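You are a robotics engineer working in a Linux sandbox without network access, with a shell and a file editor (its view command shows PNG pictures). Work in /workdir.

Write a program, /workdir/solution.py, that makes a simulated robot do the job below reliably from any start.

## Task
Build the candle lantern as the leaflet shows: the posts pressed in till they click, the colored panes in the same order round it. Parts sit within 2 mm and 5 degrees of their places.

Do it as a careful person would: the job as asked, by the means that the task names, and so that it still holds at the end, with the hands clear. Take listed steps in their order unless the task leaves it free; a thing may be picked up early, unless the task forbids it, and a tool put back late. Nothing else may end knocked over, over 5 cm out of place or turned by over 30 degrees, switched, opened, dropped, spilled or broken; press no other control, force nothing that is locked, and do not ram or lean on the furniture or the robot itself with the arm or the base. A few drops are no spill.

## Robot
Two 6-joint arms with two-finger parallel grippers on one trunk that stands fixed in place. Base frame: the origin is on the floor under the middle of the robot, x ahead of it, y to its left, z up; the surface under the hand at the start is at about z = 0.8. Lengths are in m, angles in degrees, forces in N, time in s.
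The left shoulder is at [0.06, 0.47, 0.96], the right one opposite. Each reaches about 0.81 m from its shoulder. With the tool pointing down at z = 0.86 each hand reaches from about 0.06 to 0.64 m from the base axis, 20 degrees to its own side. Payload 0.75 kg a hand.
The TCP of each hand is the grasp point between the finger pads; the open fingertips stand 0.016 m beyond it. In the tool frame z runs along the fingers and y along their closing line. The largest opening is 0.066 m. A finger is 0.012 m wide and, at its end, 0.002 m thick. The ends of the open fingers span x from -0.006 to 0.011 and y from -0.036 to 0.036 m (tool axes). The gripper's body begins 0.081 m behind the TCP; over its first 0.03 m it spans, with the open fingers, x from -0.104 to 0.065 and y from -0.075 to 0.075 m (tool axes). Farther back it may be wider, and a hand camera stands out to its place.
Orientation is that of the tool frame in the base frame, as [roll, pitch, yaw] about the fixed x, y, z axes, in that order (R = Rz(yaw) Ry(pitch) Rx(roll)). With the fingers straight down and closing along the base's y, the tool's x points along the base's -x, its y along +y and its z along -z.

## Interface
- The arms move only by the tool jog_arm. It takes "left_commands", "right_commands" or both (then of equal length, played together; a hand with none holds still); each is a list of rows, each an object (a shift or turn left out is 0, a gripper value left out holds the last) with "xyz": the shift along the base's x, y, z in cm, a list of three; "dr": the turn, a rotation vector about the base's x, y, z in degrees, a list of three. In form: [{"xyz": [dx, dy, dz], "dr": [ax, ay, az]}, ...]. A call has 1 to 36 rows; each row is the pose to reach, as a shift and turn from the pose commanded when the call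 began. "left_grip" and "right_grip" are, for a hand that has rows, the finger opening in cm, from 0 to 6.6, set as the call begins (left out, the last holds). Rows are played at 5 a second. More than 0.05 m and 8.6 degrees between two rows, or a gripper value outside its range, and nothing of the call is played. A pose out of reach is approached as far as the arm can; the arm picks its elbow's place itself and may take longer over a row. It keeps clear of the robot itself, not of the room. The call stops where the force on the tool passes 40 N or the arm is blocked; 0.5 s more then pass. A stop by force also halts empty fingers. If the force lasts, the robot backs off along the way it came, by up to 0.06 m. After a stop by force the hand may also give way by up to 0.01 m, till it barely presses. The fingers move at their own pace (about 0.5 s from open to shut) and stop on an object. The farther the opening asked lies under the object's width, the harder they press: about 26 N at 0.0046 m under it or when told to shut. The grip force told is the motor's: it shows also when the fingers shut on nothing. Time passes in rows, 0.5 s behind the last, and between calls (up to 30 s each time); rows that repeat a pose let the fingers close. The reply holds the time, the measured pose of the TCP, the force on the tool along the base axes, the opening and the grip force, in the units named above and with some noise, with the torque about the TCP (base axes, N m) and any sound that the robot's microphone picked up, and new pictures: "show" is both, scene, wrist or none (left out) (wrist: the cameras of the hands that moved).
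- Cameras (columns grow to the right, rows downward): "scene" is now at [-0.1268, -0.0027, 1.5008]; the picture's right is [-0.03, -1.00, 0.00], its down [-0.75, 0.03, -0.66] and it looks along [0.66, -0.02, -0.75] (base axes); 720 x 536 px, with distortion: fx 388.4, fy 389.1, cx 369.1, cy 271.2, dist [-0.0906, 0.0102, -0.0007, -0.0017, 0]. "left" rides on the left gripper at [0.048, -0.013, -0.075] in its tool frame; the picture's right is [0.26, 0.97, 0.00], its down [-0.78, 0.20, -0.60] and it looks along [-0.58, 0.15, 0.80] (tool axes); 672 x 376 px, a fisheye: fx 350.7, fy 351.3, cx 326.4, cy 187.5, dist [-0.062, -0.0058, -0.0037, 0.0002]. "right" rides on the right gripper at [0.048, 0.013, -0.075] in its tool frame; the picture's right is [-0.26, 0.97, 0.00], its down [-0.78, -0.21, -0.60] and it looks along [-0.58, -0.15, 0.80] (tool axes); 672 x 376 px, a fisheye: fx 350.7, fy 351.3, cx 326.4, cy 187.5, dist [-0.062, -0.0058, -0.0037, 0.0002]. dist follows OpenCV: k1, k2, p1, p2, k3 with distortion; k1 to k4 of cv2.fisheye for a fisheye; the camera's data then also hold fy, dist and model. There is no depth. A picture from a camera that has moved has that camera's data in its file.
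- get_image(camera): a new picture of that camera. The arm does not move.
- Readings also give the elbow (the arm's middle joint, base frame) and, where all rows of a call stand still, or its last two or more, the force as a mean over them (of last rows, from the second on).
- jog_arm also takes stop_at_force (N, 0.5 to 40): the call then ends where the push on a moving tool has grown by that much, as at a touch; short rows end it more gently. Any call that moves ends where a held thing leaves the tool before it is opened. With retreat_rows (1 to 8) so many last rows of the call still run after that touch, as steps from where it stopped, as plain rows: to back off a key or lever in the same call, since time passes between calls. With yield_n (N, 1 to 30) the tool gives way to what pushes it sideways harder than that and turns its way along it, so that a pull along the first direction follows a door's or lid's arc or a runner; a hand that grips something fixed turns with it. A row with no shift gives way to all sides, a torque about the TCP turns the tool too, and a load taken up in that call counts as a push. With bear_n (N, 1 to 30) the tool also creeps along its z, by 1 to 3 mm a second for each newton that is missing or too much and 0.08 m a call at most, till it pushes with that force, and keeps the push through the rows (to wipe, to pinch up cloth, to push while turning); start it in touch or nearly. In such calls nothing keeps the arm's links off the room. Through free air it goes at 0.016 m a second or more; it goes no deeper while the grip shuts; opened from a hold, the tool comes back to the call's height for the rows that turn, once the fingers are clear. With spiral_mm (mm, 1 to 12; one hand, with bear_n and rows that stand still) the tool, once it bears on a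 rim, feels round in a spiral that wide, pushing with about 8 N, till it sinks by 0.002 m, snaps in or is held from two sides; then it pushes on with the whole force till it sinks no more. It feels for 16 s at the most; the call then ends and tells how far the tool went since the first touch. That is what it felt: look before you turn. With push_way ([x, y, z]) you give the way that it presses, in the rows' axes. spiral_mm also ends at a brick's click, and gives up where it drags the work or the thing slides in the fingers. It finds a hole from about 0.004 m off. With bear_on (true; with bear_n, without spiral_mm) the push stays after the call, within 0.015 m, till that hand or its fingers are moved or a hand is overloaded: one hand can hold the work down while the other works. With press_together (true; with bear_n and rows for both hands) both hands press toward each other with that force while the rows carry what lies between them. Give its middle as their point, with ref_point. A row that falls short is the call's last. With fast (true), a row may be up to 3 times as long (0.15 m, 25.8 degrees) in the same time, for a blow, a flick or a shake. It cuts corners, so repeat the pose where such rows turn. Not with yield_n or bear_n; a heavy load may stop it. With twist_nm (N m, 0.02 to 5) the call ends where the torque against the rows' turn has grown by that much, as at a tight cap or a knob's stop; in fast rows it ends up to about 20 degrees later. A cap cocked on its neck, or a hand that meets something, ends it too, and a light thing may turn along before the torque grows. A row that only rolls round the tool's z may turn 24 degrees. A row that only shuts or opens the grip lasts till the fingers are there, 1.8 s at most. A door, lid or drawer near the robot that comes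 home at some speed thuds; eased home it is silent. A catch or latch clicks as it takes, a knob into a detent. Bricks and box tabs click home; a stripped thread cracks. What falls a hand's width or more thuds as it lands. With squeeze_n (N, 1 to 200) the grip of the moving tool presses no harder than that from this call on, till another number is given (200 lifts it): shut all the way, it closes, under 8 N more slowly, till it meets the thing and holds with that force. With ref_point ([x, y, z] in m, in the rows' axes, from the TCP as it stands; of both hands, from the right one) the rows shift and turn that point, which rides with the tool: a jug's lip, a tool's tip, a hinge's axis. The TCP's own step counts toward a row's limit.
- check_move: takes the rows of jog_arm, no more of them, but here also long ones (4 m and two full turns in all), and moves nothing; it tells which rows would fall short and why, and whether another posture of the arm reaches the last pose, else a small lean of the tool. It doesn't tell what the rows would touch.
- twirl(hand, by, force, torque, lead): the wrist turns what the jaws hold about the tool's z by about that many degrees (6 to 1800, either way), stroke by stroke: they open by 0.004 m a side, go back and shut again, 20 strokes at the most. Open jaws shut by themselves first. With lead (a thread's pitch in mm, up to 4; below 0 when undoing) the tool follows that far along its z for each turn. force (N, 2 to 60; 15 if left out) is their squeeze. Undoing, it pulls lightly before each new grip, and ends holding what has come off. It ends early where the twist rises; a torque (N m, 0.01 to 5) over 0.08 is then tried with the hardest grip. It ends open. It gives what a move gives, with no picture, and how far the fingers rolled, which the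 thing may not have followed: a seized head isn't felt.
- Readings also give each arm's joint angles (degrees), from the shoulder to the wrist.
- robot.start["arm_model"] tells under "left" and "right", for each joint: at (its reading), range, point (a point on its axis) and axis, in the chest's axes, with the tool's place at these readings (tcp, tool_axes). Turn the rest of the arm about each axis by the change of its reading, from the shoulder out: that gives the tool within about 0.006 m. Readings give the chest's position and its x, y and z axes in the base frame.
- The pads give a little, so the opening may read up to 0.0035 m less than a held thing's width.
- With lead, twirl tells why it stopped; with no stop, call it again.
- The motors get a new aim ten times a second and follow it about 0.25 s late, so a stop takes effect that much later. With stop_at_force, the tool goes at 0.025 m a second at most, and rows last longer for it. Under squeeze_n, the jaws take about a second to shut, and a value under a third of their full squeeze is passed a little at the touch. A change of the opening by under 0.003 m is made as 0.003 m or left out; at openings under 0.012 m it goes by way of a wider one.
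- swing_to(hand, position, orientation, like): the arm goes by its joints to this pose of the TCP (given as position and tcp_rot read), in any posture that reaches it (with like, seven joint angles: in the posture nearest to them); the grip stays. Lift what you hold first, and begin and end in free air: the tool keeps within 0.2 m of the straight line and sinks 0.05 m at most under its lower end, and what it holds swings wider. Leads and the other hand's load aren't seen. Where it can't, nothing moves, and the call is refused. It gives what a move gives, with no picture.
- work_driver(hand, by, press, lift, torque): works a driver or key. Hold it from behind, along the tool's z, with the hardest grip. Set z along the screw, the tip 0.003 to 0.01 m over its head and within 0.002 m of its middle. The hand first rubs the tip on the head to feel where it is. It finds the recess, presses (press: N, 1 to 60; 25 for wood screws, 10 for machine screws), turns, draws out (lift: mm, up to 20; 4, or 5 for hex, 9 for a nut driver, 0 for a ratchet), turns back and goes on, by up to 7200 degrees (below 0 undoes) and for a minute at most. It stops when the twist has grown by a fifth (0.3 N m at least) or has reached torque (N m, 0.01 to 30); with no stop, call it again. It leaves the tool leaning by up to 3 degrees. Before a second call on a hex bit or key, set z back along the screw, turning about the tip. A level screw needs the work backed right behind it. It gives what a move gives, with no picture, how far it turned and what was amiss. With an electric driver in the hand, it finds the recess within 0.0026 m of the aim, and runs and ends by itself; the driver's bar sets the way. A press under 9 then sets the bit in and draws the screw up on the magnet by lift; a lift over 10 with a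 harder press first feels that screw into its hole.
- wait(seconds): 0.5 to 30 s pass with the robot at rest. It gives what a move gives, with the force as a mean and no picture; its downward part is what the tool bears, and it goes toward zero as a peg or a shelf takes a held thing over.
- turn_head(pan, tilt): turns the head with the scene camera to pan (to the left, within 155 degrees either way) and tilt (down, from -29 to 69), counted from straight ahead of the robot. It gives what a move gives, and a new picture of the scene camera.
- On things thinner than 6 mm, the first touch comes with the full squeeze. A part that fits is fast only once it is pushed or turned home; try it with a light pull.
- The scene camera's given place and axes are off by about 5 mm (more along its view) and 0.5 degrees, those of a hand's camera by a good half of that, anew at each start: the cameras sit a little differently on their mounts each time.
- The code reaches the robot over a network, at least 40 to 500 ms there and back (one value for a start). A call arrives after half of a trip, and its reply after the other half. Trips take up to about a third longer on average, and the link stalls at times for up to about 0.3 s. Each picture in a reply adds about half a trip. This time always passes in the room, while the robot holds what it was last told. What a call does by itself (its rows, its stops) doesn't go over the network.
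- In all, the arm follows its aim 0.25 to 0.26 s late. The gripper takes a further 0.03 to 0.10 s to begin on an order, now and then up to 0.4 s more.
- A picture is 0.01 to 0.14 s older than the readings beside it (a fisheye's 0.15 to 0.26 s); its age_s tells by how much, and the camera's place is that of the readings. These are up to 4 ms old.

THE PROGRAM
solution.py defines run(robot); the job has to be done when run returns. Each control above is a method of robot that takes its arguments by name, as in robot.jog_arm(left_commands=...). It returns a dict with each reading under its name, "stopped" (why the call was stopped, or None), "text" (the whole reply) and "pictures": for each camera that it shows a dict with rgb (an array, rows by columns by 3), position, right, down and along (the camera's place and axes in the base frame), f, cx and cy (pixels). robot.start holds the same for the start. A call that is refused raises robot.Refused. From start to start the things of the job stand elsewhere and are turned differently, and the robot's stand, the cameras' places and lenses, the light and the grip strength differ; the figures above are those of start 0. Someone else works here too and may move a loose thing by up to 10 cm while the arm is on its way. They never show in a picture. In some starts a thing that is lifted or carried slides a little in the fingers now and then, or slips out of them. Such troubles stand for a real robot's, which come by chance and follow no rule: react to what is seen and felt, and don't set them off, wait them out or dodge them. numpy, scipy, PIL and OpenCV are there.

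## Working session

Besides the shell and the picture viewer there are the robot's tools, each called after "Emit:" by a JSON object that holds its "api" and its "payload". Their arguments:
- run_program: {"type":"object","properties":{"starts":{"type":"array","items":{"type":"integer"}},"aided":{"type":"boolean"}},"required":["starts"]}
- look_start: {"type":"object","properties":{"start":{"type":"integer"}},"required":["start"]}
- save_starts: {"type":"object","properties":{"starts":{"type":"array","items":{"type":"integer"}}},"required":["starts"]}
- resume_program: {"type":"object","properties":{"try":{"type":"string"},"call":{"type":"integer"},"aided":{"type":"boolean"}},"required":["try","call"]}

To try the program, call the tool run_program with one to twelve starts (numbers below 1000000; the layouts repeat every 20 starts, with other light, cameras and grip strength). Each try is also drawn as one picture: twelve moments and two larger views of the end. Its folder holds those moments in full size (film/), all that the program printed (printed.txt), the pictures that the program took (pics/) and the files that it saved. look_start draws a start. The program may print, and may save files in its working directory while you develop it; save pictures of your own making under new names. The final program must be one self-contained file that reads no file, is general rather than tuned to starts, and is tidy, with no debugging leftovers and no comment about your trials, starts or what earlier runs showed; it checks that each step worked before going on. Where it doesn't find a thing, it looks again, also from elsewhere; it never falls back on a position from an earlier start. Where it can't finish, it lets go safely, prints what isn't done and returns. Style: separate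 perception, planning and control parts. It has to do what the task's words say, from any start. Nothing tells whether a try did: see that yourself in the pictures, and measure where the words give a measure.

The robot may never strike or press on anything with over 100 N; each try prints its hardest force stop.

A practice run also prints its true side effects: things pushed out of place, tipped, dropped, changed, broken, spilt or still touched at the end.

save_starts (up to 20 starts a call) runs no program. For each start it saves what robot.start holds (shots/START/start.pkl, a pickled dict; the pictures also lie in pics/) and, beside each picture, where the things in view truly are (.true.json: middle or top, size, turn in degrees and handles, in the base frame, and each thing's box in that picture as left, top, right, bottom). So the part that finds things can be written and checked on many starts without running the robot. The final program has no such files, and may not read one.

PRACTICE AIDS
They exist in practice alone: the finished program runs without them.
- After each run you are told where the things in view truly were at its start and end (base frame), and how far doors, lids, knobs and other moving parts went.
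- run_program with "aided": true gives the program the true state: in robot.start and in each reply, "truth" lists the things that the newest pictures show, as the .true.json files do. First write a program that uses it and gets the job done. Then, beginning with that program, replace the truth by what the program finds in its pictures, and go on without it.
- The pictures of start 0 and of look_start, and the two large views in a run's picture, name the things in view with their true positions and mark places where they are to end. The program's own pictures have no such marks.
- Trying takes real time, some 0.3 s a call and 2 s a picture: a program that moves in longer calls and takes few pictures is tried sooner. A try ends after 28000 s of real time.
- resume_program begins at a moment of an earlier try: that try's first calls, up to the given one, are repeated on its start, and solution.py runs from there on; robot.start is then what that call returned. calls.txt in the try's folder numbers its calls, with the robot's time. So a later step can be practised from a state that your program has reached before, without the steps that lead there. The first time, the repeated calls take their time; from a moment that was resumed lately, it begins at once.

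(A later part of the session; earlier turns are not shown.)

```bash
cd /workdir && cat src/d_survey.py; for f in dev/dbg.py dev/truth.py dev/y2.py dev/lib.py dev/mock.py dev/p3.py dev/sm.py dev/mk.sh; do echo "### $f"; cat $f; done
```

```text
class Survey:
    """Finds parts in a picture of the head's camera by their colours and silhouettes."""

    # Logarithms, counted from the mat's colour: red and blue over green, their spreads, and the range of green.
    COLOURS = {"mat": (0.0, 0.0, 0.025, 0.025, -0.45, 0.08), "table": (0.26, -0.24, 0.035, 0.04, -0.45, 0.3),
               "walnut": (0.4, -0.28, 0.045, 0.07, -1.0, -0.35), "white": (0.11, -0.06, 0.05, 0.07, -0.15, 0.55),
               "gold": (0.26, -0.76, 0.09, 0.18, -1.1, -0.2), "pink": (0.31, -0.02, 0.05, 0.05, -0.7, 0.1),
               "blue": (-0.09, 0.22, 0.05, 0.06, -0.6, 0.15), "green": (-0.05, -0.21, 0.05, 0.055, -0.7, 0.1),
               "yellow": (0.21, -0.47, 0.045, 0.08, -0.25, 0.35), "other": (0.1, 0.0, 0.25, 0.25, -2.0, 0.6)}
    FEATURES = np.array([[1, 0, 0], [-1, -1, 1], [0, 1, 0]])
    TILE, MARGIN = 0.06, 300

    def __init__(self, picture, earlier=None):
        """Whatever an earlier survey has left unexplained is taken for clutter."""
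        self.picture, self.view = picture, inverse(picture.pose)
        self.maps = self.colour_maps()
        self.covered = 1 - self.maps["mat"] - self.maps["table"]
        self.mats = []
        self.mats = self.find_mats()
        self.covered = np.zeros_like(self.covered)
        if earlier and gap_between(picture.pose, earlier.picture.pose)[1] < 0.2 * DEG:
            for colour, clutter in earlier.maps.items():
                self.maps[colour] *= 1 - cv2.dilate(clutter, np.ones((2, 2)))

    def pixels(self, points):
        return self.picture.project(apply(self.view, points)) + self.MARGIN

    def colour_maps(self):
        """For each colour, how surely each pixel has it. The mats serve as the white balance."""
        ground = np.mgrid[0.28:0.62:0.01, -0.5:0.5:0.01, TABLE:1].reshape(3, -1).T
        logs = np.log(self.picture.sample(self.pixels(ground) - self.MARGIN).clip(0) + 8)
        red, blue, bright = (logs @ self.FEATURES).T
        wood = red - blue > np.median(red - blue)
        mat = np.median(logs[(red < np.median(red[wood]) - 0.15) & (bright > np.median(bright[wood]) - 0.5)], axis=0)
        logs, odds = np.log(self.picture.rgb + 8), {}
        for colour, (red, blue, red_spread, blue_spread, darkest, brightest) in self.COLOURS.items():
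            light = np.clip(logs[..., 1:2] - mat[1], darkest, brightest)
            misses = (logs - np.minimum(mat + light + (red, 0, blue), np.log(255 + 8))) @ self.FEATURES
            squares = np.sum((misses / (red_spread, blue_spread, 0.06)) ** 2, axis=2)
            odds[colour] = (1 + squares / 8) ** -5.5 / (red_spread * blue_spread * (brightest - darkest))
        total = sum(odds.values())
        return {colour: np.pad(np.float32(value / total), self.MARGIN) for colour, value in odds.items()}

    def resting(self, place, attitude):
        """The pose of a part that rests at this place, on a mat or on the bare table."""
        on_mat = any(within(mat, MAT_HALF, place) for mat in self.mats)
        return shift(*place[:2], MAT_TOP if on_mat else TABLE) @ attitude

    def silhouette(self, patches, pose):
        """The corner in the picture and, by colour, the masks of convex patches (corners, colours) at this pose."""
        corners, colours = apply(pose, patches[0]), patches[1]
        outlines, names = self.pixels(corners), sorted(set(colours))
        corner = outlines.min((0, 1)).astype(int) - 4
        canvas = np.zeros((outlines.max((0, 1)).astype(int) + 6 - corner)[::-1], np.uint8)
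        for k in np.argsort(-np.linalg.norm(apply(self.view, corners.mean(1)), axis=1)):
            hull = cv2.convexHull(np.int32((outlines[k] - corner) * 16))
            cv2.fillConvexPoly(canvas, hull, 1 + names.index(colours[k]), shift=4)
        return corner, {name: np.float32(canvas == 1 + k) for k, name in enumerate(names) if np.any(canvas == 1 + k)}

    def match(self, patches, place, attitude, reach):
        """Score, place and attitude of the best match within so many pixels of a place."""
        pose = self.resting(place, attitude)
        (left, top), masks = self.silhouette(patches, pose)
        outside, scores = 1 - sum(masks.values()), 0
        window = np.s_[top - reach:top + outside.shape[0] + reach, left - reach:left + outside.shape[1] + reach]
        for colour, mask in masks.items():
            seen = self.maps[colour][window]
            own = cv2.matchTemplate(np.maximum(seen, 0.3 * self.covered[window]), mask, cv2.TM_CCORR)
            spill = cv2.matchTemplate(seen, cv2.dilate(mask, np.ones((7, 7))) * outside, cv2.TM_CCORR)
            scores += np.sqrt(mask.sum()) * own / (mask.sum() + spill)
        _, score, _, best = cv2.minMaxLoc(scores / sum(np.sqrt(mask.sum()) for mask in masks.values()))
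        here, *aside = self.pixels(pose[:3, 3] + MM * np.array([0 * X, X, Y]))
        return score, place + MM * np.r_[np.linalg.solve((aside - here).T, np.array(best) - reach), 0], attitude

    def search(self, patches, attitudes, zone):
        """Score and pose of the best match in a zone (frame, half sides)."""
        frame, half = zone[0], np.array(zone[1])
        tile = min(self.TILE, 2 * half.min())
        reach, matches = int(tile / (3.2 * MM)), []

        def ranked(candidates):
            return sorted((match for match in candidates if within(frame, half + 0.02, match[1])), key=lambda match: -match[0])

        rows = [(np.arange(count) - (count - 1) / 2) * tile for count in np.ceil(2 * half / tile)]
        for place in apply(frame, list(itertools.product(*rows, [0]))):
            if self.picture.shows(self.pixels(place) - self.MARGIN) and self.match(patches, place, attitudes[0], reach)[0] > 0.15:
                matches += ranked(self.match(patches, place, attitude, reach) for attitude in attitudes)[:1]
        for step in np.array([8, 4, 2, 1] * (len(attitudes) > 1)) * DEG:
            matches = [best for _, place, attitude in ranked(matches)[:4] for best in
                       ranked(self.match(patches, place, turn(Z * step * sense) @ attitude, 3) for sense in (0, -1, 1))[:1]]
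        score, place, attitude = ranked(matches)[0] if matches else (0, frame[:3, 3], attitudes[0])
        return score, self.resting(place, attitude)

    def explain(self, patches, pose):
        """Takes a part that is found out of the colour maps."""
        (left, top), masks = self.silhouette(patches, pose)
        mask = cv2.dilate(sum(masks.values()), np.ones((3, 3)))
        window = np.s_[top:top + mask.shape[0], left:left + mask.shape[1]]
        self.covered[window] = np.maximum(self.covered[window], mask)
        for colour in {*masks, "gold"}:
            self.maps[colour][window] *= 1 - mask

    @staticmethod
    def patches(parts):
        solids = [(apply(pose, np.resize(solid.corners(), (24, 3))), solid.colour or name.split()[0])
                  for name, shape, pose in parts for solid in shape.solids]
        return np.array([corners for corners, _ in solids]), [colour for _, colour in solids]

    def find_mats(self):
        """The mat of the posts and that of the panes, if both are seen."""
        attitudes = [level(0, 0, MAT_TOP - TABLE, yaw * DEG) for yaw in (0, -12, 12, -24, 24)]
        found = [self.search(self.patches([("mat", MAT, shift())]), attitudes, (shift(0.45, y, TABLE), (0.2, 0.2)))
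                 for y in (0.3, -0.25)]
        return [pose for score, pose in found] if min(score for score, _ in found) > 0.35 else []

    def whereabouts(self, kind):
        """How a kind of part may rest, the usual way first: the least score, the attitudes and the zone."""
        def turned(attitude, full, step=15):
            return [turn(Z * yaw * DEG) @ attitude for yaw in range(0, full, step)]

        posts, panes = self.mats
        lying = turn(Y * 90 * DEG)
        bench = between(posts, panes, 0.5) @ shift(x=0.01), (0.19, gap_between(posts, panes)[0] / 2 + 0.26)
        return {
            "plinth": [(0.4, turned(shift(z=18 * MM), 360), bench)],
            "top": [(0.4, turned(shift(), 180), bench)],
            "candle": [(0.52, [shift()] * 2, bench), (0.35, turned(shift(-24 * MM, 0, 20 * MM) @ lying, 360, 30), bench)],
            "post": [(0.33, [level(0, 0, 12 * MM, yaw_of(posts))], (posts @ shift(x=0.055), (0.005, 0.12))),
                     (0.4, turned(shift(-50 * MM, 0, 8 * MM) @ lying, 180), bench)],
            "pane": [(0.33, [level(0, 0, 0, yaw_of(panes) + 90 * DEG)], (panes @ shift(y=-0.065), (0.09, 0.015))),
                     (0.4, turned(shift(-49 * MM, 0, 1.5 * MM) @ lying @ turn(Z * 90 * DEG), 180), bench)],
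        }[kind]

    def find(self, name, shape, fixed=()):
        """The pose of a part, with others (name, shape, pose) fixed to it, or None."""
        patches = self.patches([(name, shape, shift()), *fixed])
        for least, attitudes, zone in self.whereabouts(name.split()[-1]):
            score, pose = self.search(patches, attitudes, zone)
            self.score = score
            if score > least:
                self.explain(patches, pose)
                return pose
        return None
### dev/dbg.py


# ---- development helpers
import pickle, time
np.set_printoptions(linewidth=200, suppress=True, precision=2)
class Logged:
    def __init__(s, robot):
        s.r, s.start, s.Refused, s.log = robot, robot.start, robot.Refused, [('start', {}, robot.start)]
    def __getattr__(s, name):
        def f(**kw):
            out = getattr(s.r, name)(**kw)
            s.log.append((name, kw, out))
            return out
        return f
    def save(s):
        slim = [(n, k, {a: b for a, b in r.items() if a != 'pictures'}) for n, k, r in s.log]
        pickle.dump(slim, open('log.pkl', 'wb'))
def truth_of(reply, name, near=None):
    ts = [t for t in reply.get('truth', []) if name in t['name']]
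    if near is not None: ts.sort(key=lambda t: np.linalg.norm(np.array(t['centre'][:2]) - near[:2]))
    return [(t['centre'], t['yaw'], t['tilt']) for t in ts[:1]]
def fmt(T):
    s = step_of(T); return '%s mm %s deg' % ((s[:3] / MM).round(2), (s[3:] / DEG).round(1))
def overlay(belief, hand, picture, names, tag):
    im = cv2.resize((255 * (picture.rgb[:, :, ::-1] / 255.) ** .7).astype(np.uint8), None, fx=2, fy=2, interpolation=cv2.INTER_CUBIC)
    for k, n in enumerate(names):
        T = belief.relative(n, (hand, 'mount')); P, D = belief.visible_edges(picture, (hand, 'mount'), n, belief.compound(n), T)
        for u in picture.project(apply(T, P)):
            cv2.circle(im, tuple(np.round(((u + .5) * 2 - .5) * 16).astype(int).tolist()), 14, [(0, 255, 0), (255, 255, 0), (255, 0, 255), (0, 255, 255)][k % 4], -1, cv2.LINE_AA, 4)
    cv2.imwrite('ov_%s.jpg' % tag, im[::-1, ::-1])
def dbg_look(self, *names):
    pic = self.rig.picture(self.hand); n = len(self.rig.robot.log) - 1
    before = pickle.dumps((self.belief.mean, self.belief.covariance, self.belief.blocks, {k: (b.pose, b.parent, b.slack, b.fast) for k, b in self.belief.bodies.items()}, self.belief.joints, self.belief.openings, self.belief.mounts))
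    open('bel_%03d.pkl' % n, 'wb').write(pickle.dumps((self.hand, names, before)))
    seen = self.belief.observe(self.hand, pic, names)
    overlay(self.belief, self.hand, pic, names, '%03d_%s' % (n, self.hand))
    note('  look', n, self.hand, ' '.join('%s:%d/%.2f' % (k, v.points, v.match) for k, v in seen.items()))
    return seen
Arm.look = dbg_look
def status(arm, tag=''):
    r = arm.rig.reply; h = arm.hand
    note(tag, '#%d t%.0f' % (len(arm.rig.robot.log) - 1, r['time_s']), 'F', r[h + '_contact_force'], 'w', r[h + '_width'], r['stopped'] or '', *[(k, r[k]) for k in r if not k.startswith(('left_', 'right_', 'chest', 'head', 'time', 'text', 'truth', 'pict', 'stopp')) and 'allow' not in k])
def run(robot):
    robot = Logged(robot)
    try: experiment(robot)
    finally: robot.save()
import builtins
def note(*a): open('out.txt', 'a').write(' '.join(map(str, a)) + '\n')
def print(*a): note('PRINT', *a); builtins.print(*a)
def true_offset(builder, name, seat):
    r = builder.rig.robot.log[-1][2]; tr = r.get('truth') or []
    pl = [true_pose(t)[1] for t in tr if t['name'] == 'lantern plinth']
    P = builder.belief.pose('plinth') @ seat
    ts = [t for t in tr if t['name'] in TRUE_KINDS and name.endswith(true_pose(t)[0])]
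    if not ts: return 'no truth'
    t = min(ts, key=lambda t: np.linalg.norm(true_pose(t)[1][:3, 3] - P[:3, 3]))
    return 'true', t['centre'], t['yaw'], t['tilt'], ('rel', (apply(inverse(pl[0]), true_pose(t)[1][:3, 3]) / MM).round(1).tolist()) if pl else ''
### dev/truth.py

# ---- development helpers: seeding from the truth
TRUE_KINDS = {'lantern plinth': ('plinth', 9), 'votive candle': ('candle', -24), 'lantern top': ('top', -28.5), 'grooved post': ('post', -50.5)}
TRUE_KINDS.update({c + ' pane': (c + ' pane', -49) for c in ('pink', 'blue', 'green', 'yellow')})
def true_pose(t):
    name, dz = TRUE_KINDS[t['name']]
    R = turn(Z * t['yaw'] * DEG)
    return name, posed(R, np.array(t['centre']) + Z * dz * MM)
def seed(belief, planner, truth):
    posts = sorted([t for t in truth if t['name'] == 'grooved post'], key=lambda t: t['centre'][1])
    for t in truth:
        if t['name'] in TRUE_KINDS:
            name, pose = true_pose(t)
            if name == 'post': name = ('first', 'second', 'third', 'fourth')[posts.index(t)] + ' post'
            belief.place(name, kind_of(name).shape, pose, spread(4, .5 if name == 'plinth' else 1, .2 if name == 'plinth' else 1, 2))
    posts = [belief.pose(n) for n in belief.bodies if n.endswith('post')]; panes = [belief.pose(n) for n in belief.bodies if n.endswith('pane')]
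    mats = [level(*np.mean(posts, 0)[:2, 3], MAT_TOP, wrap(yaw_of(posts[0]), np.pi / 2)) @ shift(x=-.055), level(*np.mean(panes, 0)[:2, 3], MAT_TOP, wrap(yaw_of(panes[0]), np.pi / 2)) @ shift(y=.065)]
    for n, T in zip(MATS, mats): belief.place(n, MAT, T, spread(3, .5, .2, 1))
    planner.boards = mats
### dev/y2.py
def experiment(robot):
    b = Builder(robot)
    try: b.build()
    except Exception:
        import traceback; print(traceback.format_exc())
    print('END', b.rig.reply['time_s'], 'left', [s.name for s in b.steps])
### dev/lib.py
import glob,pickle,json,sys,time
from scipy.optimize import least_squares
exec(''.join(open(f).read() for f in sorted(glob.glob('/workdir/src/[a-y]_*.py'))))
np.set_printoptions(linewidth=200,suppress=True,precision=2)
def rtool(r,h): return posed(Rotation.from_euler('xyz',r[h+'_tcp_rot'],degrees=True).as_matrix(),r[h+'_position'])
def drawpts(pic,sets,scale=2,gamma=0.7):
    im=cv2.resize((255*(np.clip(pic.rgb[:,:,::-1],0,255)/255.)**gamma).astype(np.uint8),None,fx=scale,fy=scale,interpolation=cv2.INTER_CUBIC)
    for uv,col in sets:
        for u in np.asarray(uv).reshape(-1,2):
            if np.all(np.abs(u)<5000): cv2.circle(im,tuple(np.round(((u+0.5)*scale-0.5)*16).astype(int)),14,col,-1,cv2.LINE_AA,4)
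    return im
def sheet(path,ims,cols):
    H=max(i.shape[0] for i in ims);W=max(i.shape[1] for i in ims);M=np.zeros((-(-len(ims)//cols)*H,cols*W,3),np.uint8)
    for k,im in enumerate(ims): r,c=divmod(k,cols); M[r*H:r*H+im.shape[0],c*W:c*W+im.shape[1]]=im
    cv2.imwrite(path,M)
def label(im,t,y=14): cv2.putText(im,t,(4,y),0,0.5,(0,0,255),1); return im
def commands(L,h):
    """per call: (index, list of commanded joints per row, reply)"""
    K=Linkage(h); aim=rtool(L[0][2],h); out=[]
    for i,(n,k,r) in enumerate(L):
        if n=='swing_to' and k['hand']==h: aim=posed(Rotation.from_euler('xyz',k['orientation'],degrees=True).as_matrix(),k['position']); out.append((i,np.array([K.solve(aim)]),r)) if 'like' in k else 0
        if h+'_commands' in k:
            P=[posed(turn(np.array(c['dr'])*DEG)@aim,aim[:3,3]+np.array(c['xyz'])/100) for c in k[h+'_commands']]; aim=P[-1]
            if r['stopped']: aim=rtool(r,h)
            out.append((i,np.array([K.solve(p) for p in P]),r))
    return out
class _R: pass
def armof(h):
    a=Arm.__new__(Arm); a.linkage=Linkage(h); return a
SHAPES=lambda n: MAT if n in MATS else kind_of(n).shape
def loadpic(path):
    d=json.load(open(path[:-4]+'.json')); d['rgb']=cv2.imread(path)[:,:,::-1]; return d
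def lookdata(run,n):
    """belief before look n, the picture, hand, names"""
    hand,names,before=pickle.load(open(f'{run}/bel_{n:03d}.pkl','rb')); mean,cov,blocks,bodies,joints,openings,mounts=pickle.loads(before)
    B=Belief(mounts); B.mean,B.covariance,B.blocks,B.joints,B.openings=mean,cov,blocks,joints,openings
    for k,b in bodies.items(): B.bodies[k]=Body(SHAPES(k),*b)
    L=pickle.load(open(run+'/log.pkl','rb')); k=sum(1 for x in L[:n+1] if x[0]=='get_image' and x[1]['camera']==hand)
    return B,Picture(loadpic(sorted(glob.glob(f'{run}/pics/*_{hand}.png'))[k])),hand,names
def zoom(pic,sets,centre,half,size=600,flip=True):
    s=size/(2*half); x,y=centre
    M=np.array([[s,0,-(x-half)*s+(s-1)/2*0],[0,s,-(y-half)*s]]); im=cv2.warpAffine((255*(pic.rgb[:,:,::-1]/255.)**.7).astype(np.uint8),M,(size,size),flags=cv2.INTER_CUBIC)
    for uv,col in sets:
        for u in np.asarray(uv).reshape(-1,2):
            if np.all(np.abs(u)<3000): cv2.circle(im,tuple(np.round((M@[*u,1])*16).astype(int).tolist()),18,col,-1,cv2.LINE_AA,4)
    return im[::-1,::-1].copy() if flip else im
### dev/mock.py
import sys,os,pickle,json
os.makedirs('/workdir/tmp/mock',exist_ok=True); os.chdir('/workdir/tmp/mock')
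exec(open('/workdir/solution.py').read())
class Mock:
    class Refused(Exception): pass
    def __init__(s,n):
        s.start=pickle.load(open(f'/workdir/shots/{n}/start.pkl','rb')); s.start['truth']=json.load(open(f'/workdir/shots/{n}/pics/000_scene.true.json'))['things']
        s.aim={h:read_pose(s.start,h) for h in HANDS}; s.w={h:.066 for h in HANDS}; s.t=0; s.q={h:Linkage(h).solve(s.aim[h]) for h in HANDS}; s.pics=0
    def reply(s):
        r={'time_s':s.t,'stopped':None,'heard':'snap','truth':[]}
        for h in HANDS:
            T=Linkage(h).tool(s.q[h]); r[h+'_position']=T[:3,3]; r[h+'_tcp_rot']=Rotation.from_matrix(T[:3,:3]).as_euler('xyz',degrees=True); r[h+'_width']=max(s.w[h],.036 if s.w[h]==0 else 0); r[h+'_contact_force']=[0,0,0]
        return r
    def settle(s,h):
        a=Arm.__new__(Arm); a.linkage=Linkage(h); c=a.linkage.solve(s.aim[h]); c=2*c-a.resting(c)
        if np.any(c<Linkage.LOW-3*DEG) or np.any(c>Linkage.HIGH+3*DEG): print('LIMIT',h,c/DEG)
        s.q[h]=s.q[h]+.05*(c-s.q[h]); s.q[h]=np.clip(s.q[h],c-Arm.BAND,c+Arm.BAND)
    def swing_to(s,hand,position,orientation):
        s.aim[hand]=posed(Rotation.from_euler('xyz',orientation,degrees=True).as_matrix(),position); s.settle(hand); s.t+=1; return s.reply()
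    def turn_head(s,pan,tilt): return {**s.reply(),'pictures':s.start['pictures']}
    def jog_arm(s,**k):
        for h in HANDS:
            if h+'_commands' in k:
                a=s.aim[h]; assert 1<=len(k[h+'_commands'])<=36
                for c in k[h+'_commands']:
                    n=posed(turn(np.array(c['dr'])*DEG)@a,a[:3,3]+np.array(c['xyz'])/100); d,g=gap_between(s.aim[h],n); assert d<.05 and g<8.6*DEG; s.aim[h]=n; s.settle(h); s.t+=.2
                if h+'_grip' in k: s.w[h]=k[h+'_grip']/100
        s.t+=.7; return s.reply()
def look(self,*names): self.rig.robot.r.t+=1; self.rig.robot.r.pics+=1; return {n:Sighting(100,1) for n in names}
Arm.look=look; Builder.feels_held=lambda s,step: True
for n in map(int,sys.argv[1:]):
    if os.path.exists('out.txt'): os.remove('out.txt')
    m=Mock(n); t0=time.process_time(); run(m); o=open('out.txt').read(); builtins.print(n,'cpu %.0f'%(time.process_time()-t0),'pics',m.pics,'limits',o.count('LIMIT'),o[o.find('Traceback'):] if 'Traceback' in o else o.splitlines()[-1])
### dev/p3.py
__name__='x'
exec(open('/workdir/dev/p1.py').read())
def desc(T): return '(%.3f %.3f %.0f)'%(*T[:2,3],yaw_of(T)/DEG)
for n in map(int,sys.argv[1:]):
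    B,P,tr=setup(n); t0=time.process_time(); o=[]; o.append(str(n))
    for k,step in enumerate(STEPS):
        stage=[s for s in STEPS[k:] if s.hand==step.hand]
        goal=P.better_stand(stage)
        if goal is not None:
            o.append('[')
            for i in range(5):
                d=step_of(inverse(P.lantern)@goal)
                if np.linalg.norm(d[:3])<.006 and abs(d[5])<3*DEG: break
                st=P.choose_stroke(goal,step.hand)
                if st is None: print('      NO STROKE'); break
                hand,name,hold,stands=st
                o.append(' '.join(map(str,(hand[0]+name[:2]+'%.0f'%(lean_of(hold@DOWN)/DEG),len(stands),'gap %.0f'%(P.stand_gaps(stands).min()/MM),(P.stand_gaps(stands)/MM).round() if P.stand_gaps(stands).min()<0 else '')))+']')
                B.place('plinth',PLINTH,stands[-1]@inverse(P.quarter),spread(1,1,1,1))
        hold=P.choose_hold(step)
        if hold is None: o.append(step.name+':NOHOLD(%s)'%np.isfinite(P.pick_costs(step)).sum()); B.place(step.name,step.kind.shape,P.lantern@step.seat,spread(1,1,1,1),'plinth'); continue
        K=B.linkages[step.hand]; B.joints[step.hand]=K.solve(B.pose(step.name)@hold); q0=B.joints[step.hand]
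        B.place(step.name,step.kind.shape,B.pose(step.name),spread(1,1,1,1),step.hand)
        seat=P.choose_seat(step)
        if seat is None: o.append(step.name+':NOSEAT'); seat=P.quarter@step.seat
        else: o.append('%s:%.0f'%(step.name[:2],lean_of(hold@DOWN)/DEG))
        rh=P.release_height(step.kind,B.pose('plinth')@seat@hold); o[-1]+='^%.0f'%(rh/MM) if rh else ''
        B.place(step.name,step.kind.shape,B.pose('plinth')@seat,spread(1,1,1,1),'plinth')
    print('  ',' '.join(o),'t %.1f'%(time.process_time()-t0),flush=True)
### dev/sm.py
import sys,re,glob
for d in sys.argv[1:]:
  for run in sorted(glob.glob(f'/workdir/runs/{d}*')):
    L=open(run+'/out.txt').read().splitlines(); o=[]; h=s=0; low={}
    for l in L+['=====  ']:
        if l.startswith('====='):
            if h: o[-1]+=f' h{h}s{s}'
            o.append('\n  '+l[6:9] if 0 else '| '+l[6:9]); h=s=0
        elif l.startswith('hold'): o[-1]+=':'+l.split()[-1]
        elif l.startswith('  hover'): h+=1
        elif l.startswith('  SINK'): s+=1
        elif l.startswith('stroke'): o[-1]+=' [%s%s]'%(l.split()[1][0],l.split()[2][:2])
        elif l.startswith('  press'): p=l.split()[1]
        elif l.startswith('RESULT') and 'post' in l: o[-1]+=' p'+p
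        elif l.startswith(('PRINT','NO CLICK','STOPPED')): o[-1]+=' <'+re.sub(r'PRINT (While fitting the [a-z ]+:)?','',l)[:70]+'>'
    print(run.split('/')[-1],' '.join(o[:-1]))
### dev/mk.sh
#!/bin/bash
cd /workdir; cat src/[a-y]_*.py dev/truth.py dev/dbg.py "$@" > solution.py; python3 -m py_compile solution.py && echo built
```

```bash
cd /workdir && python3 dev/sm.py 021; cat dev/p1.py; grep -v '^  look' runs/021_start1/out.txt | cut -c1-220 | tail -60
```

```text
021_start1 | can:0 h2s1 | fir:0 p28 h12s2 | sec:12 p44 h12s3 | thi:0 p28 h6s1 | fou:0 p36 h4s1 | pin [lfo]:35 h5s1 | blu:35 h2s1 | gre [lfi]:35 h2s1 | yel:43 < the yellow pane's place is out of reach.> | yel < the yellow pane's place is out of reach.> | yel < the yellow pane's place is out of reach.> | yel < the yellow pane's place is out of reach.> | yel < the yellow pane's place is out of reach.> <END 832.1 left ['yellow pane', 'top']>
021_start11 | can [lpl]:0 h3s1 | fir:24 < the first post does not go in.> h53s16 | fir p28 h49s13 | sec:0 p20 h2s1 | thi:0 p36 h3s1 | fou:0 p12 h3s1 | pin:0 h2s1 | blu:0 h4s1 | gre:15 h5s1 | yel:35 h6s1 | top:15 <END 1031.8 left []> h2s1
021_start12 | can:60 h4s2 | fir:0 p28 h2s1 | sec:0 p44 h2s1 | thi:0 p12 h3s1 | fou:0 p28 h6s1 | pin [rfo]:0 h2s1 | blu:15 h2s1 | gre:25 h5s1 | yel:35 h3s1 | top:15 < the top does not go in.> h33s16 | top <END 801.9 left []> h9s2
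021_start6 | can [lpl]:15 h2s1 | fir:12 p28 h6s1 | sec:12 p36 h2s1 | thi:24 p20 h26s7 | fou [lse] [rse]:0 p28 h4s1 | pin [rse] [rfo] [rfo] [rfo] [rfo]:0 h4s1 | blu:15 h3s1 | gre:0 h3s1 | yel:15 h2s1 | top:0 <END 964.4 left []> h6s5
exec(open('/workdir/dev/lib.py').read()); exec(open('/workdir/dev/truth.py').read())
def setup(n):
    st=pickle.load(open(f'/workdir/shots/{n}/start.pkl','rb'))
    B=Belief({h: inverse(rtool(st,h))@Picture(st['pictures'][h]).pose for h in HANDS})
    for h in HANDS: B.joints[h]=B.linkages[h].solve(posed(DOWN,(.3,.6 if h=='left' else -.6,1.08))); B.openings[h]=.066
    P=Planner(B); tr=json.load(open(f'/workdir/shots/{n}/pics/000_scene.true.json'))['things']; seed(B,P,tr); return B,P,tr
if __name__=='__main__':
  for n in range(20):
    B,P,tr=setup(n); print(n,len(B.bodies),len(P.boards),[ (t['name'],t['tilt']) for t in tr if t['tilt']>2 and t['name'] in TRUE_KINDS], 'missing',{s.name for s in STEPS}-set(B.bodies))
gripped #228 t468 F [-2.9, -1.3, 0.5] w 0.0018 
held [-0.47 -0.28 -1.1 ] mm [-0.1  0.3 -0.1] deg
  hover [[0.26, -0.73, 5.06], [0.26, -0.99, 4.77]] side 0.57 dq [ 0.05 -0.07 -0.04  0.   -0.05  0.  ]
  hover [[0.84, 0.39, 1.45], [0.84, 0.25, 1.03]] side 0.81 dq [ 0.06 -0.09 -0.19  0.    0.32 -0.29]
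  hover [[0.89, 0.84, 1.94], [0.89, 1.25, 1.91]] side 0.50 dq [-0.02 -0.55  0.8   0.   -0.24  0.49]
  hover [[0.32, -1.18, -1.82], [0.32, -1.4, -1.95]] side 1.04 dq [ 0.09 -0.37 -0.14  0.    0.03  0.  ]
  hover [[0.44, 0.5, 6.25], [0.44, 0.15, 7.05]] side 0.02 dq [ 0.    0.12  0.42  0.   -0.26  0.  ]
  SINK [0. 0.] [[-0.05, 0.26, -7.08], [-0.05, 0.37, -6.97]] F [0.5 2.9 2.4] free 2.2
  seen [[0.23, 0.43, -7.0], [0.23, 0.56, -6.79]]
lowered #247 t502 F [-2.3, -5.3, 0.7] w 0.0018 
[[0.58, 0.36, -96.93], [0.58, 0.21, -96.6]] release 0.002
RESULT pink pane Sighting(points=35, match=1.0) [-0.12 -0.03  0.19] mm [-0.  -0.3 -0.1] deg ('true', [0.414, 0.046, 0.867], -170.0, 0, ('rel', [-0.5, -48.7, -0.0]))
===== blue pane
hold blue pane [-17.54   0.    89.72] mm [  0. -35.   0.] deg tilt 35
reach blue pane [ 1.88 -0.58  1.31] mm [0.1 0.  0.6] deg
gripped #257 t523 F [2.2, -0.5, -0.8] w 0.0018 
held [ 2.19 -0.06  2.31] mm [ 0.  -0.5 -0. ] deg
  hover [[0.59, -0.32, 4.51], [0.59, -0.65, 4.48]] side 0.34 dq [-0.03  0.07 -0.44  0.    0.55  0.  ]
  hover [[0.77, -0.23, 5.01], [0.76, 0.25, 4.57]] side 0.07 dq [ 0.01 -0.43  1.13  0.   -0.84  0.  ]
  SINK [0. 0.] [[0.53, 0.66, -6.41], [0.52, 0.43, -7.2]] F [ 0.  -0.1  2.7] free 1.8
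  seen [[0.69, 0.66, -6.42], [0.69, 0.46, -7.16]]
lowered #270 t545 F [-0.2, -0.6, 0.0] w 0.0018 
[[0.32, 0.55, -89.11], [0.32, 0.63, -88.99]] release 0.01
RESULT blue pane Sighting(points=39, match=0.9487179487179487) [0.03 0.04 2.41] mm [-0.2 -0.   0.1] deg ('true', [0.359, 0.085, 0.867], -80.0, 0, ('rel', [-47.8, -0.7, -0.0]))
===== green pane
stroke left first post [ 0.  3. 62.] mm [ 0. -0. 90.] deg [411.12  89.63 818.24] mm [-0.1 -0.1 99.1] deg [394.18  97.26 818.  ] mm [  0.    0.  -88.4] deg
reach first post [ 0.34 -0.69 -1.58] mm [ 0.2 -0.1 -0. ] deg
gripped #282 t579 F [1.5, -1.6, 1.3] w 0.015 
slid #283 t586 F [-4.7, 6.2, 0.3] w 0.0152 
slid to [394.34  93.84 818.18] mm [  0.1  -0.  -91.2] deg goal [394.18  97.26 818.  ] mm [  0.    0.  -88.4] deg
hold green pane [-17.54   0.    89.72] mm [  0. -35.   0.] deg tilt 35
reach green pane [-1.95  0.36  1.28] mm [-0.1 -0.3  0.3] deg
gripped #295 t618 F [1.1, 0.0, -0.4] w 0.0018 
held [-1.08 -0.26  0.  ] mm [-0.2  0.4 -0.1] deg
  hover [[0.12, -0.44, 4.98], [0.12, -0.45, 5.37]] side 0.33 dq [-0.    0.13 -0.42  0.    0.44  0.25]
  hover [[0.3, 0.18, 3.03], [0.3, -0.24, 3.11]] side 0.19 dq [-0.02  0.07 -0.14  0.    0.18  0.  ]
  SINK [0. 0.] [[0.21, 0.3, -6.79], [0.2, -0.25, -7.66]] F [-0.3  1.1  2.4] free 2.0
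  seen [[0.1, 0.43, -6.87], [0.1, -0.09, -7.76]]
lowered #308 t639 F [3.2, 5.0, -0.5] w 0.0018 
[[0.87, -0.42, -93.77], [0.87, -0.38, -93.6]] release 0.008
RESULT green pane Sighting(points=37, match=1.0) [ 0.09 -0.02  2.33] mm [-0.  -0.1  0.1] deg ('true', [0.343, 0.098, 0.867], -91.0, 0, ('rel', [48.0, -0.2, -0.0]))
===== yellow pane
hold yellow pane [-25.81   0.    88.05] mm [  0. -43.   0.] deg tilt 43
reach yellow pane [2.78 2.61 1.84] mm [-0.6 -0.   0.4] deg
gripped #318 t657 F [2.1, 0.4, -0.3] w 0.0018 
held [ 0.07 -0.31  2.55] mm [-0.2  0.1 -0.1] deg
PRINT While fitting the yellow pane: the yellow pane's place is out of reach.
===== yellow pane
survey {'post mat': '[428.44 441.65 808.  ] mm [0. 0. 4.] deg', 'pane mat': '[ 451.04 -143.92  808.  ] mm [0. 0. 1.] deg', 'plinth': '[399.08 102.59 818.  ] mm [  0.   0. 180.] deg', 'top': '[435.83 -38.68 808.  ] mm [ 0
PRINT While fitting the yellow pane: the yellow pane's place is out of reach.
===== yellow pane
survey {'post mat': '[428.44 441.65 808.  ] mm [0. 0. 4.] deg', 'pane mat': '[ 451.04 -143.92  808.  ] mm [0. 0. 1.] deg', 'plinth': '[399.08 102.59 818.  ] mm [  0.   0. 180.] deg', 'top': '[435.83 -38.68 808.  ] mm [ 0
PRINT While fitting the yellow pane: the yellow pane's place is out of reach.
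===== yellow pane
survey {'post mat': '[428.44 441.65 808.  ] mm [0. 0. 4.] deg', 'pane mat': '[ 451.04 -143.92  808.  ] mm [0. 0. 1.] deg', 'plinth': '[399.08 102.59 818.  ] mm [  0.   0. 180.] deg', 'top': '[435.83 -38.68 808.  ] mm [ 0
PRINT While fitting the yellow pane: the yellow pane's place is out of reach.
===== yellow pane
survey {'post mat': '[428.44 441.73 808.  ] mm [0. 0. 4.] deg', 'pane mat': '[ 451.04 -143.92  808.  ] mm [0. 0. 1.] deg', 'plinth': '[399.09 102.62 818.  ] mm [  0.   0. 180.] deg', 'top': '[435.26 -39.76 808.  ] mm [ 0
PRINT While fitting the yellow pane: the yellow pane's place is out of reach.
PRINT END 832.1 left ['yellow pane', 'top']
```

```bash
cd /workdir && awk '/===== top/,0' runs/021_start12/out.txt | cut -c1-200 | head -120
```

```text
===== top
hold top [ 2.9   0.   54.78] mm [  0. -15.   0.] deg tilt 15
  look 282 right top:249/0.86
  look 284 right top:280/0.90
reach top [ 1.06 -0.16  1.12] mm [-0.1  0.1 -0. ] deg
gripped #286 t574 F [-1.4, -2.3, 0.2] w 0.0122 
  look 288 right top:326/0.90
held [ 1.33 -0.06  1.3 ] mm [ 0.1  0.3 -0.1] deg
  look 290 right top:329/0.83 plinth:104/0.87
  look 292 right top:329/0.83 plinth:35/0.94
  look 294 right top:330/0.85 plinth:29/0.93
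  hover [[0.37, -1.44, 1.35], [0.37, -1.62, 1.09]] side 1.08 dq [ 0.1  -0.6   0.18  0.    0.15  0.  ]
  look 296 right top:330/0.84 plinth:36/0.78
  hover [[-2.83, -3.2, 0.57], [-2.89, -0.51, 0.11]] side 4.75 dq [ 0.27 -0.72  0.91  0.   -1.16  2.57]
  look 298 right top:329/0.83 plinth:40/0.85
  hover [[-1.46, -0.08, 4.33], [-1.47, 0.91, 4.88]] side 1.05 dq [ 0.03  0.68 -0.91  0.    0.41  0.87]
  SINK [0. 0.] [[1.22, -0.67, -0.15], [1.21, -0.46, 0.85]] F [1.8 0.8 4.4] free 0.5
  look 301 right top:327/0.87 plinth:30/0.93
  hover [[1.56, -0.85, 7.42], [1.55, -0.44, 7.47]] side 0.23 dq [-0.02 -0.38  1.5   0.   -0.97  0.  ]
  SINK [0. 0.] [[1.45, -0.46, -0.32], [1.44, -0.48, 0.5]] F [5.4 8.1 6.9] free 2.3
  look 304 right top:330/0.82 plinth:25/0.92
  hover [[0.57, 0.05, 6.25], [0.57, 0.29, 5.78]] side 0.24 dq [-0.02 -0.89  2.23  0.   -1.95  0.  ]
  SINK [0. 0.] [[2.67, -1.06, -0.83], [2.67, -1.37, -0.09]] F [4.3 6.7 8.6] free 2.3
  look 307 right top:330/0.81 plinth:20/0.90
  hover [[0.69, 0.49, 4.14], [0.68, 0.54, 2.67]] side 0.86 dq [ 0.07 -1.97  3.81  0.   -3.74 -0.58]
  SINK [1.5 0. ] [[3.94, -1.67, -2.56], [3.93, -2.0, -1.72]] F [5.3 6.3 8.2] free 1.7
  look 310 right top:331/0.83 plinth:4/0.00
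  hover [[-2.57, 2.12, 7.54], [-2.59, 2.21, 6.3]] side 0.78 dq [-0.04 -0.83  2.4   0.   -2.9  -0.42]
  SINK [-1.5  0. ] [[0.56, 0.17, -1.03], [0.56, 0.13, -0.62]] F [0.6 2.4 8. ] free 2.4
  look 313 right top:330/0.83 plinth:5/0.00
  hover [[-1.05, 0.97, 5.11], [-1.05, 1.6, 5.29]] side 1.21 dq [ 0.07  0.28 -0.07  0.   -0.17  0.59]
  look 315 right top:329/0.86 plinth:4/0.00
  hover [[0.75, 2.56, 2.88], [0.75, 2.92, 3.37]] side 1.50 dq [-0.14  0.18 -0.3   0.    0.31  0.  ]
  look 317 right top:331/0.87 plinth:2/0.00
  hover [[-1.14, 3.15, 3.38], [-1.14, 3.42, 3.67]] side 0.77 dq [-0.07  0.32 -0.39  0.   -0.07  0.  ]
  SINK [0.  1.5] [[2.18, 1.0, -0.56], [2.17, 1.0, 0.6]] F [1.9 3.  9.1] free 1.1
  look 320 right top:325/0.86 plinth:6/0.00
  hover [[-0.84, 0.22, 4.48], [-0.85, -0.31, 3.51]] side 0.77 dq [ 0.01 -0.69  1.56  0.   -1.93 -0.85]
  SINK [ 0.  -1.5] [[2.68, -2.71, -0.44], [2.68, -3.01, 0.14]] F [3.8 4.6 9.4] free 2.2
  look 323 right top:330/0.80 plinth:5/0.00
  hover [[-0.83, 1.15, 1.7], [-0.84, 0.9, 1.26]] side 0.53 dq [ 0.03 -0.76  1.24  0.   -1.51 -0.71]
  SINK [0. 0.] [[2.55, -0.89, -0.96], [2.54, -0.95, 0.05]] F [3.2 3.5 9.3] free 2.5
  look 326 right top:325/0.84 plinth:7/0.00
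  hover [[1.25, 2.98, 4.28], [1.25, 3.05, 3.62]] side 0.79 dq [-0.04 -0.72  1.63  0.   -1.94 -0.41]
  SINK [1.5 1.5] [[4.92, -0.06, -0.53], [4.91, -0.42, 0.39]] F [2.5 4.2 9.3] free 1.8
  look 329 right top:325/0.86 plinth:25/0.96
  hover [[-2.83, -0.49, 4.59], [-2.83, -0.06, 3.97]] side 0.41 dq [ 0.04 -0.63  1.59  0.   -2.15  0.  ]
  SINK [-1.5 -1.5] [[1.08, -2.49, -0.32], [1.07, -2.51, 0.42]] F [1.7 1.7 9. ] free 1.3
  look 332 right top:329/0.86 plinth:13/1.00
  hover [[1.43, 2.75, 5.36], [1.31, -0.8, 4.16]] side 4.48 dq [-0.87 -0.32  1.23  2.4  -1.43 -5.31]
  look 334 right top:326/0.88 plinth:20/1.00
  hover [[-1.42, -5.37, 1.92], [-1.43, -4.29, 2.0]] side 5.46 dq [ 0.81 -0.33  0.4  -1.06 -0.71  1.96]
  look 336 right top:327/0.88 plinth:13/1.00
  hover [[2.88, 4.17, 1.8], [2.7, -0.45, 1.83]] side 7.15 dq [-1.02  0.76 -1.47  2.2   1.68 -5.94]
  look 338 right top:328/0.83 plinth:25/0.96
  hover [[0.86, -1.87, 2.21], [0.85, -0.82, 2.2]] side 1.13 dq [ 0.04 -0.3   0.48  0.   -0.67  0.78]
  look 340 right top:327/0.83 plinth:25/0.88
  hover [[3.51, -3.77, 4.2], [3.5, -2.6, 4.71]] side 1.36 dq [ 0.34 -0.6   1.2  -0.93 -0.76  1.48]
  look 342 right top:330/0.83 plinth:12/0.92
  hover [[2.72, -0.32, 1.73], [2.72, -0.25, 1.92]] side 1.78 dq [-0.17 -0.09 -0.06  0.    0.14  0.  ]
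  SINK [ 1.5 -1.5] [[3.9, -0.21, -0.41], [3.9, -0.28, -0.02]] F [-5.2 -6.8  5.6] free 1.4
  look 345 right top:327/0.83 plinth:26/0.96
  hover [[-0.71, 0.95, 4.65], [-0.72, 0.46, 5.28]] side 0.36 dq [-0.01  0.48 -0.61  0.    0.91 -0.29]
  SINK [-1.5  1.5] [[-1.93, 0.82, -1.2], [-1.93, 0.52, -1.05]] F [-1.9 -3.7  4.1] free 1.9
  look 348 right top:328/0.87 plinth:29/0.93
  hover [[4.83, 0.44, 2.94], [4.81, 1.38, 3.97]] side 2.18 dq [ 0.67 -0.56  0.91 -2.28 -0.96  1.73]
  look 350 right top:327/0.84 plinth:12/1.00
  hover [[-3.77, -1.77, 4.14], [-3.82, 0.69, 4.14]] side 6.39 dq [ 0.87  0.79 -1.08 -1.37 -0.42  3.55]
  look 352 right top:327/0.87 plinth:20/0.75
  hover [[5.51, 1.95, 3.02], [5.51, 2.89, 3.19]] side 3.52 dq [-0.33 -0.33  0.63  0.   -0.46  0.34]
  look 354 right top:327/0.87 plinth:34/0.76
  hover [[0.35, 0.12, 4.71], [0.34, 1.15, 5.31]] side 1.86 dq [ 0.44  0.79 -1.05 -1.06  0.31  1.68]
  look 356 right top:327/0.86 plinth:21/0.76
  hover [[6.32, -3.65, 0.79], [6.25, -0.94, 0.8]] side 2.56 dq [ 0.44 -1.34  1.88 -1.32 -1.09  3.25]
  look 358 right top:327/0.87 plinth:30/0.83
  hover [[3.33, -1.59, 2.63], [3.32, -0.95, 3.47]] side 1.12 dq [ 0.05  0.39 -0.8   0.    1.09  0.65]
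  SINK [3. 0.] [[2.8, -0.03, 0.1], [2.8, 0.36, 0.45]] F [-2.9 -6.   4.9] free -0.1
  look 361 right top:323/0.83 plinth:27/0.89
  hover [[-1.34, 1.49, 4.23], [-1.36, 0.19, 4.74]] side 2.40 dq [-0.12  0.2  -0.16  0.    0.42 -1.37]
  look 363 right top:324/0.86 plinth:40/0.80
  hover [[-1.38, -1.44, 3.96], [-1.38, -1.13, 4.17]] side 0.39 dq [ 0.04 -0.38  0.82  0.   -0.37  0.  ]
  SINK [-3.  0.] [[0.09, -2.89, -0.68], [0.08, -2.9, 0.36]] F [4.1 4.6 9. ] free 1.2
  look 366 right top:322/0.84 plinth:14/0.93
  hover [[3.62, 11.66, 4.82], [3.34, 5.85, 4.34]] side 10.43 dq [-1.38 -0.1   0.71  2.68 -0.61 -8.12]
  look 368 right top:321/0.85 plinth:25/0.88
  hover [[1.9, 2.64, 3.17], [1.89, 1.94, 3.34]] side 1.03 dq [-0.03 -0.33  0.57  0.   -0.12 -0.76]
  SINK [0. 3.] [[1.7, 1.67, -2.25], [1.7, 1.31, -2.07]] F [0.1 1.  7.6] free 1.2
  look 371 right top:321/0.80 plinth:43/0.93
  hover [[-3.85, -6.02, 0.41], [-3.85, -5.68, 0.62]] side 4.97 dq [ 0.7   0.07 -0.6  -0.71  0.25  1.2 ]
  look 373 right top:320/0.84 plinth:24/1.00
  hover [[-0.38, -3.76, 4.5], [-0.38, -3.56, 4.77]] side 0.93 dq [ 0.09  0.12  0.09  0.   -0.09  0.  ]
  SINK [ 0. -3.] [[2.03, -5.17, -0.01], [2.03, -5.14, 0.61]] F [ 1.9  0.7 10.3] free 1.4
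PRINT While fitting the top: the top does not go in.
===== top
survey {'post mat': '[368.94 365.27 808.  ] mm [0. 0. 0.] deg', 'pane mat': '[ 375.39 -206.86  808.  ] mm [ 0.  0. -3.] deg', 'plinth': '[338.61  35.49 818.  ] mm [0. 0. 6.] deg'}
  look 381 right top:296/0.85 plinth:86/0.71 post mat:0/0.00 pane mat:38/1.00
  look 383 right top:294/0.87 plinth:92/0.82 post mat:68/1.00 pane mat:63/1.00
  look 385 right top:295/0.82 plinth:95/0.87
  look 387 right top:295/0.74 plinth:23/0.96
  look 389 right top:292/0.76 plinth:28/0.86
  hover [[-0.42, -2.26, 4.55], [-0.42, -1.51, 4.63]] side 2.22 dq [ 0.16 -0.12 -0.07  0.    0.26  0.84]
  look 391 right top:293/0.81 plinth:41/0.93
  hover [[0.14, -3.17, 3.33], [0.03, 0.37, 3.47]] side 3.45 dq [ 0.47 -0.1   0.2  -1.17 -0.08  4.13]
  look 393 right top:284/0.79 plinth:20/1.00
  hover [[-1.52, 5.57, 0.45], [-1.55, 3.65, 0.68]] side 3.95 dq [-0.23  0.94 -2.08  0.    1.18 -2.06]
  look 395 right top:284/0.79 plinth:38/0.92
  hover [[0.8, -6.0, 2.92], [0.54, -0.41, 2.9]] side 5.97 dq [ 0.73 -0.43  0.68 -1.66 -0.23  6.49]
  look 397 right top:284/0.79 plinth:21/0.95
  hover [[-1.04, -0.47, 3.37], [-1.04, -0.45, 3.45]] side 0.97 dq [ 0.09  0.07 -0.02  0.   -0.15  0.  ]
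  SINK [0. 0.] [[3.06, -3.22, -0.34], [3.05, -3.24, 0.77]] F [ 3.6  3.9 10.6] free 1.1
  look 400 right top:270/0.82 plinth:41/0.95
  hover [[-0.89, 1.44, 4.59], [-0.91, 2.39, 3.4]] side 1.65 dq [ 0.26 -1.18  2.55 -1.03 -3.05  1.25]
  look 402 right top:272/0.75 plinth:48/0.90
  hover [[5.29, 9.7, 3.19], [4.81, 2.19, 3.32]] side 12.32 dq [-1.75  0.05 -0.04  3.25  0.24 -9.83]
  look 404 right top:271/0.78 plinth:38/0.87
  hover [[-0.59, -2.09, 1.59], [-0.6, -1.3, 1.65]] side 2.16 dq [ 0.14 -0.06 -0.17  0.    0.32  0.88]
  look 406 right top:271/0.76 plinth:33/0.91
  hover [[0.69, -1.7, 1.76], [0.69, -1.42, 2.2]] side 0.89 dq [ 0.08 -0.12 -0.03  0.    0.43  0.  ]
  SINK [0. 0.] [[0.39, 0.62, -6.61], [0.39, 0.93, -6.49]] F [1.1 1.  2.3] free 1.6
  look 408 right top:275/0.78 plinth:39/0.95
```

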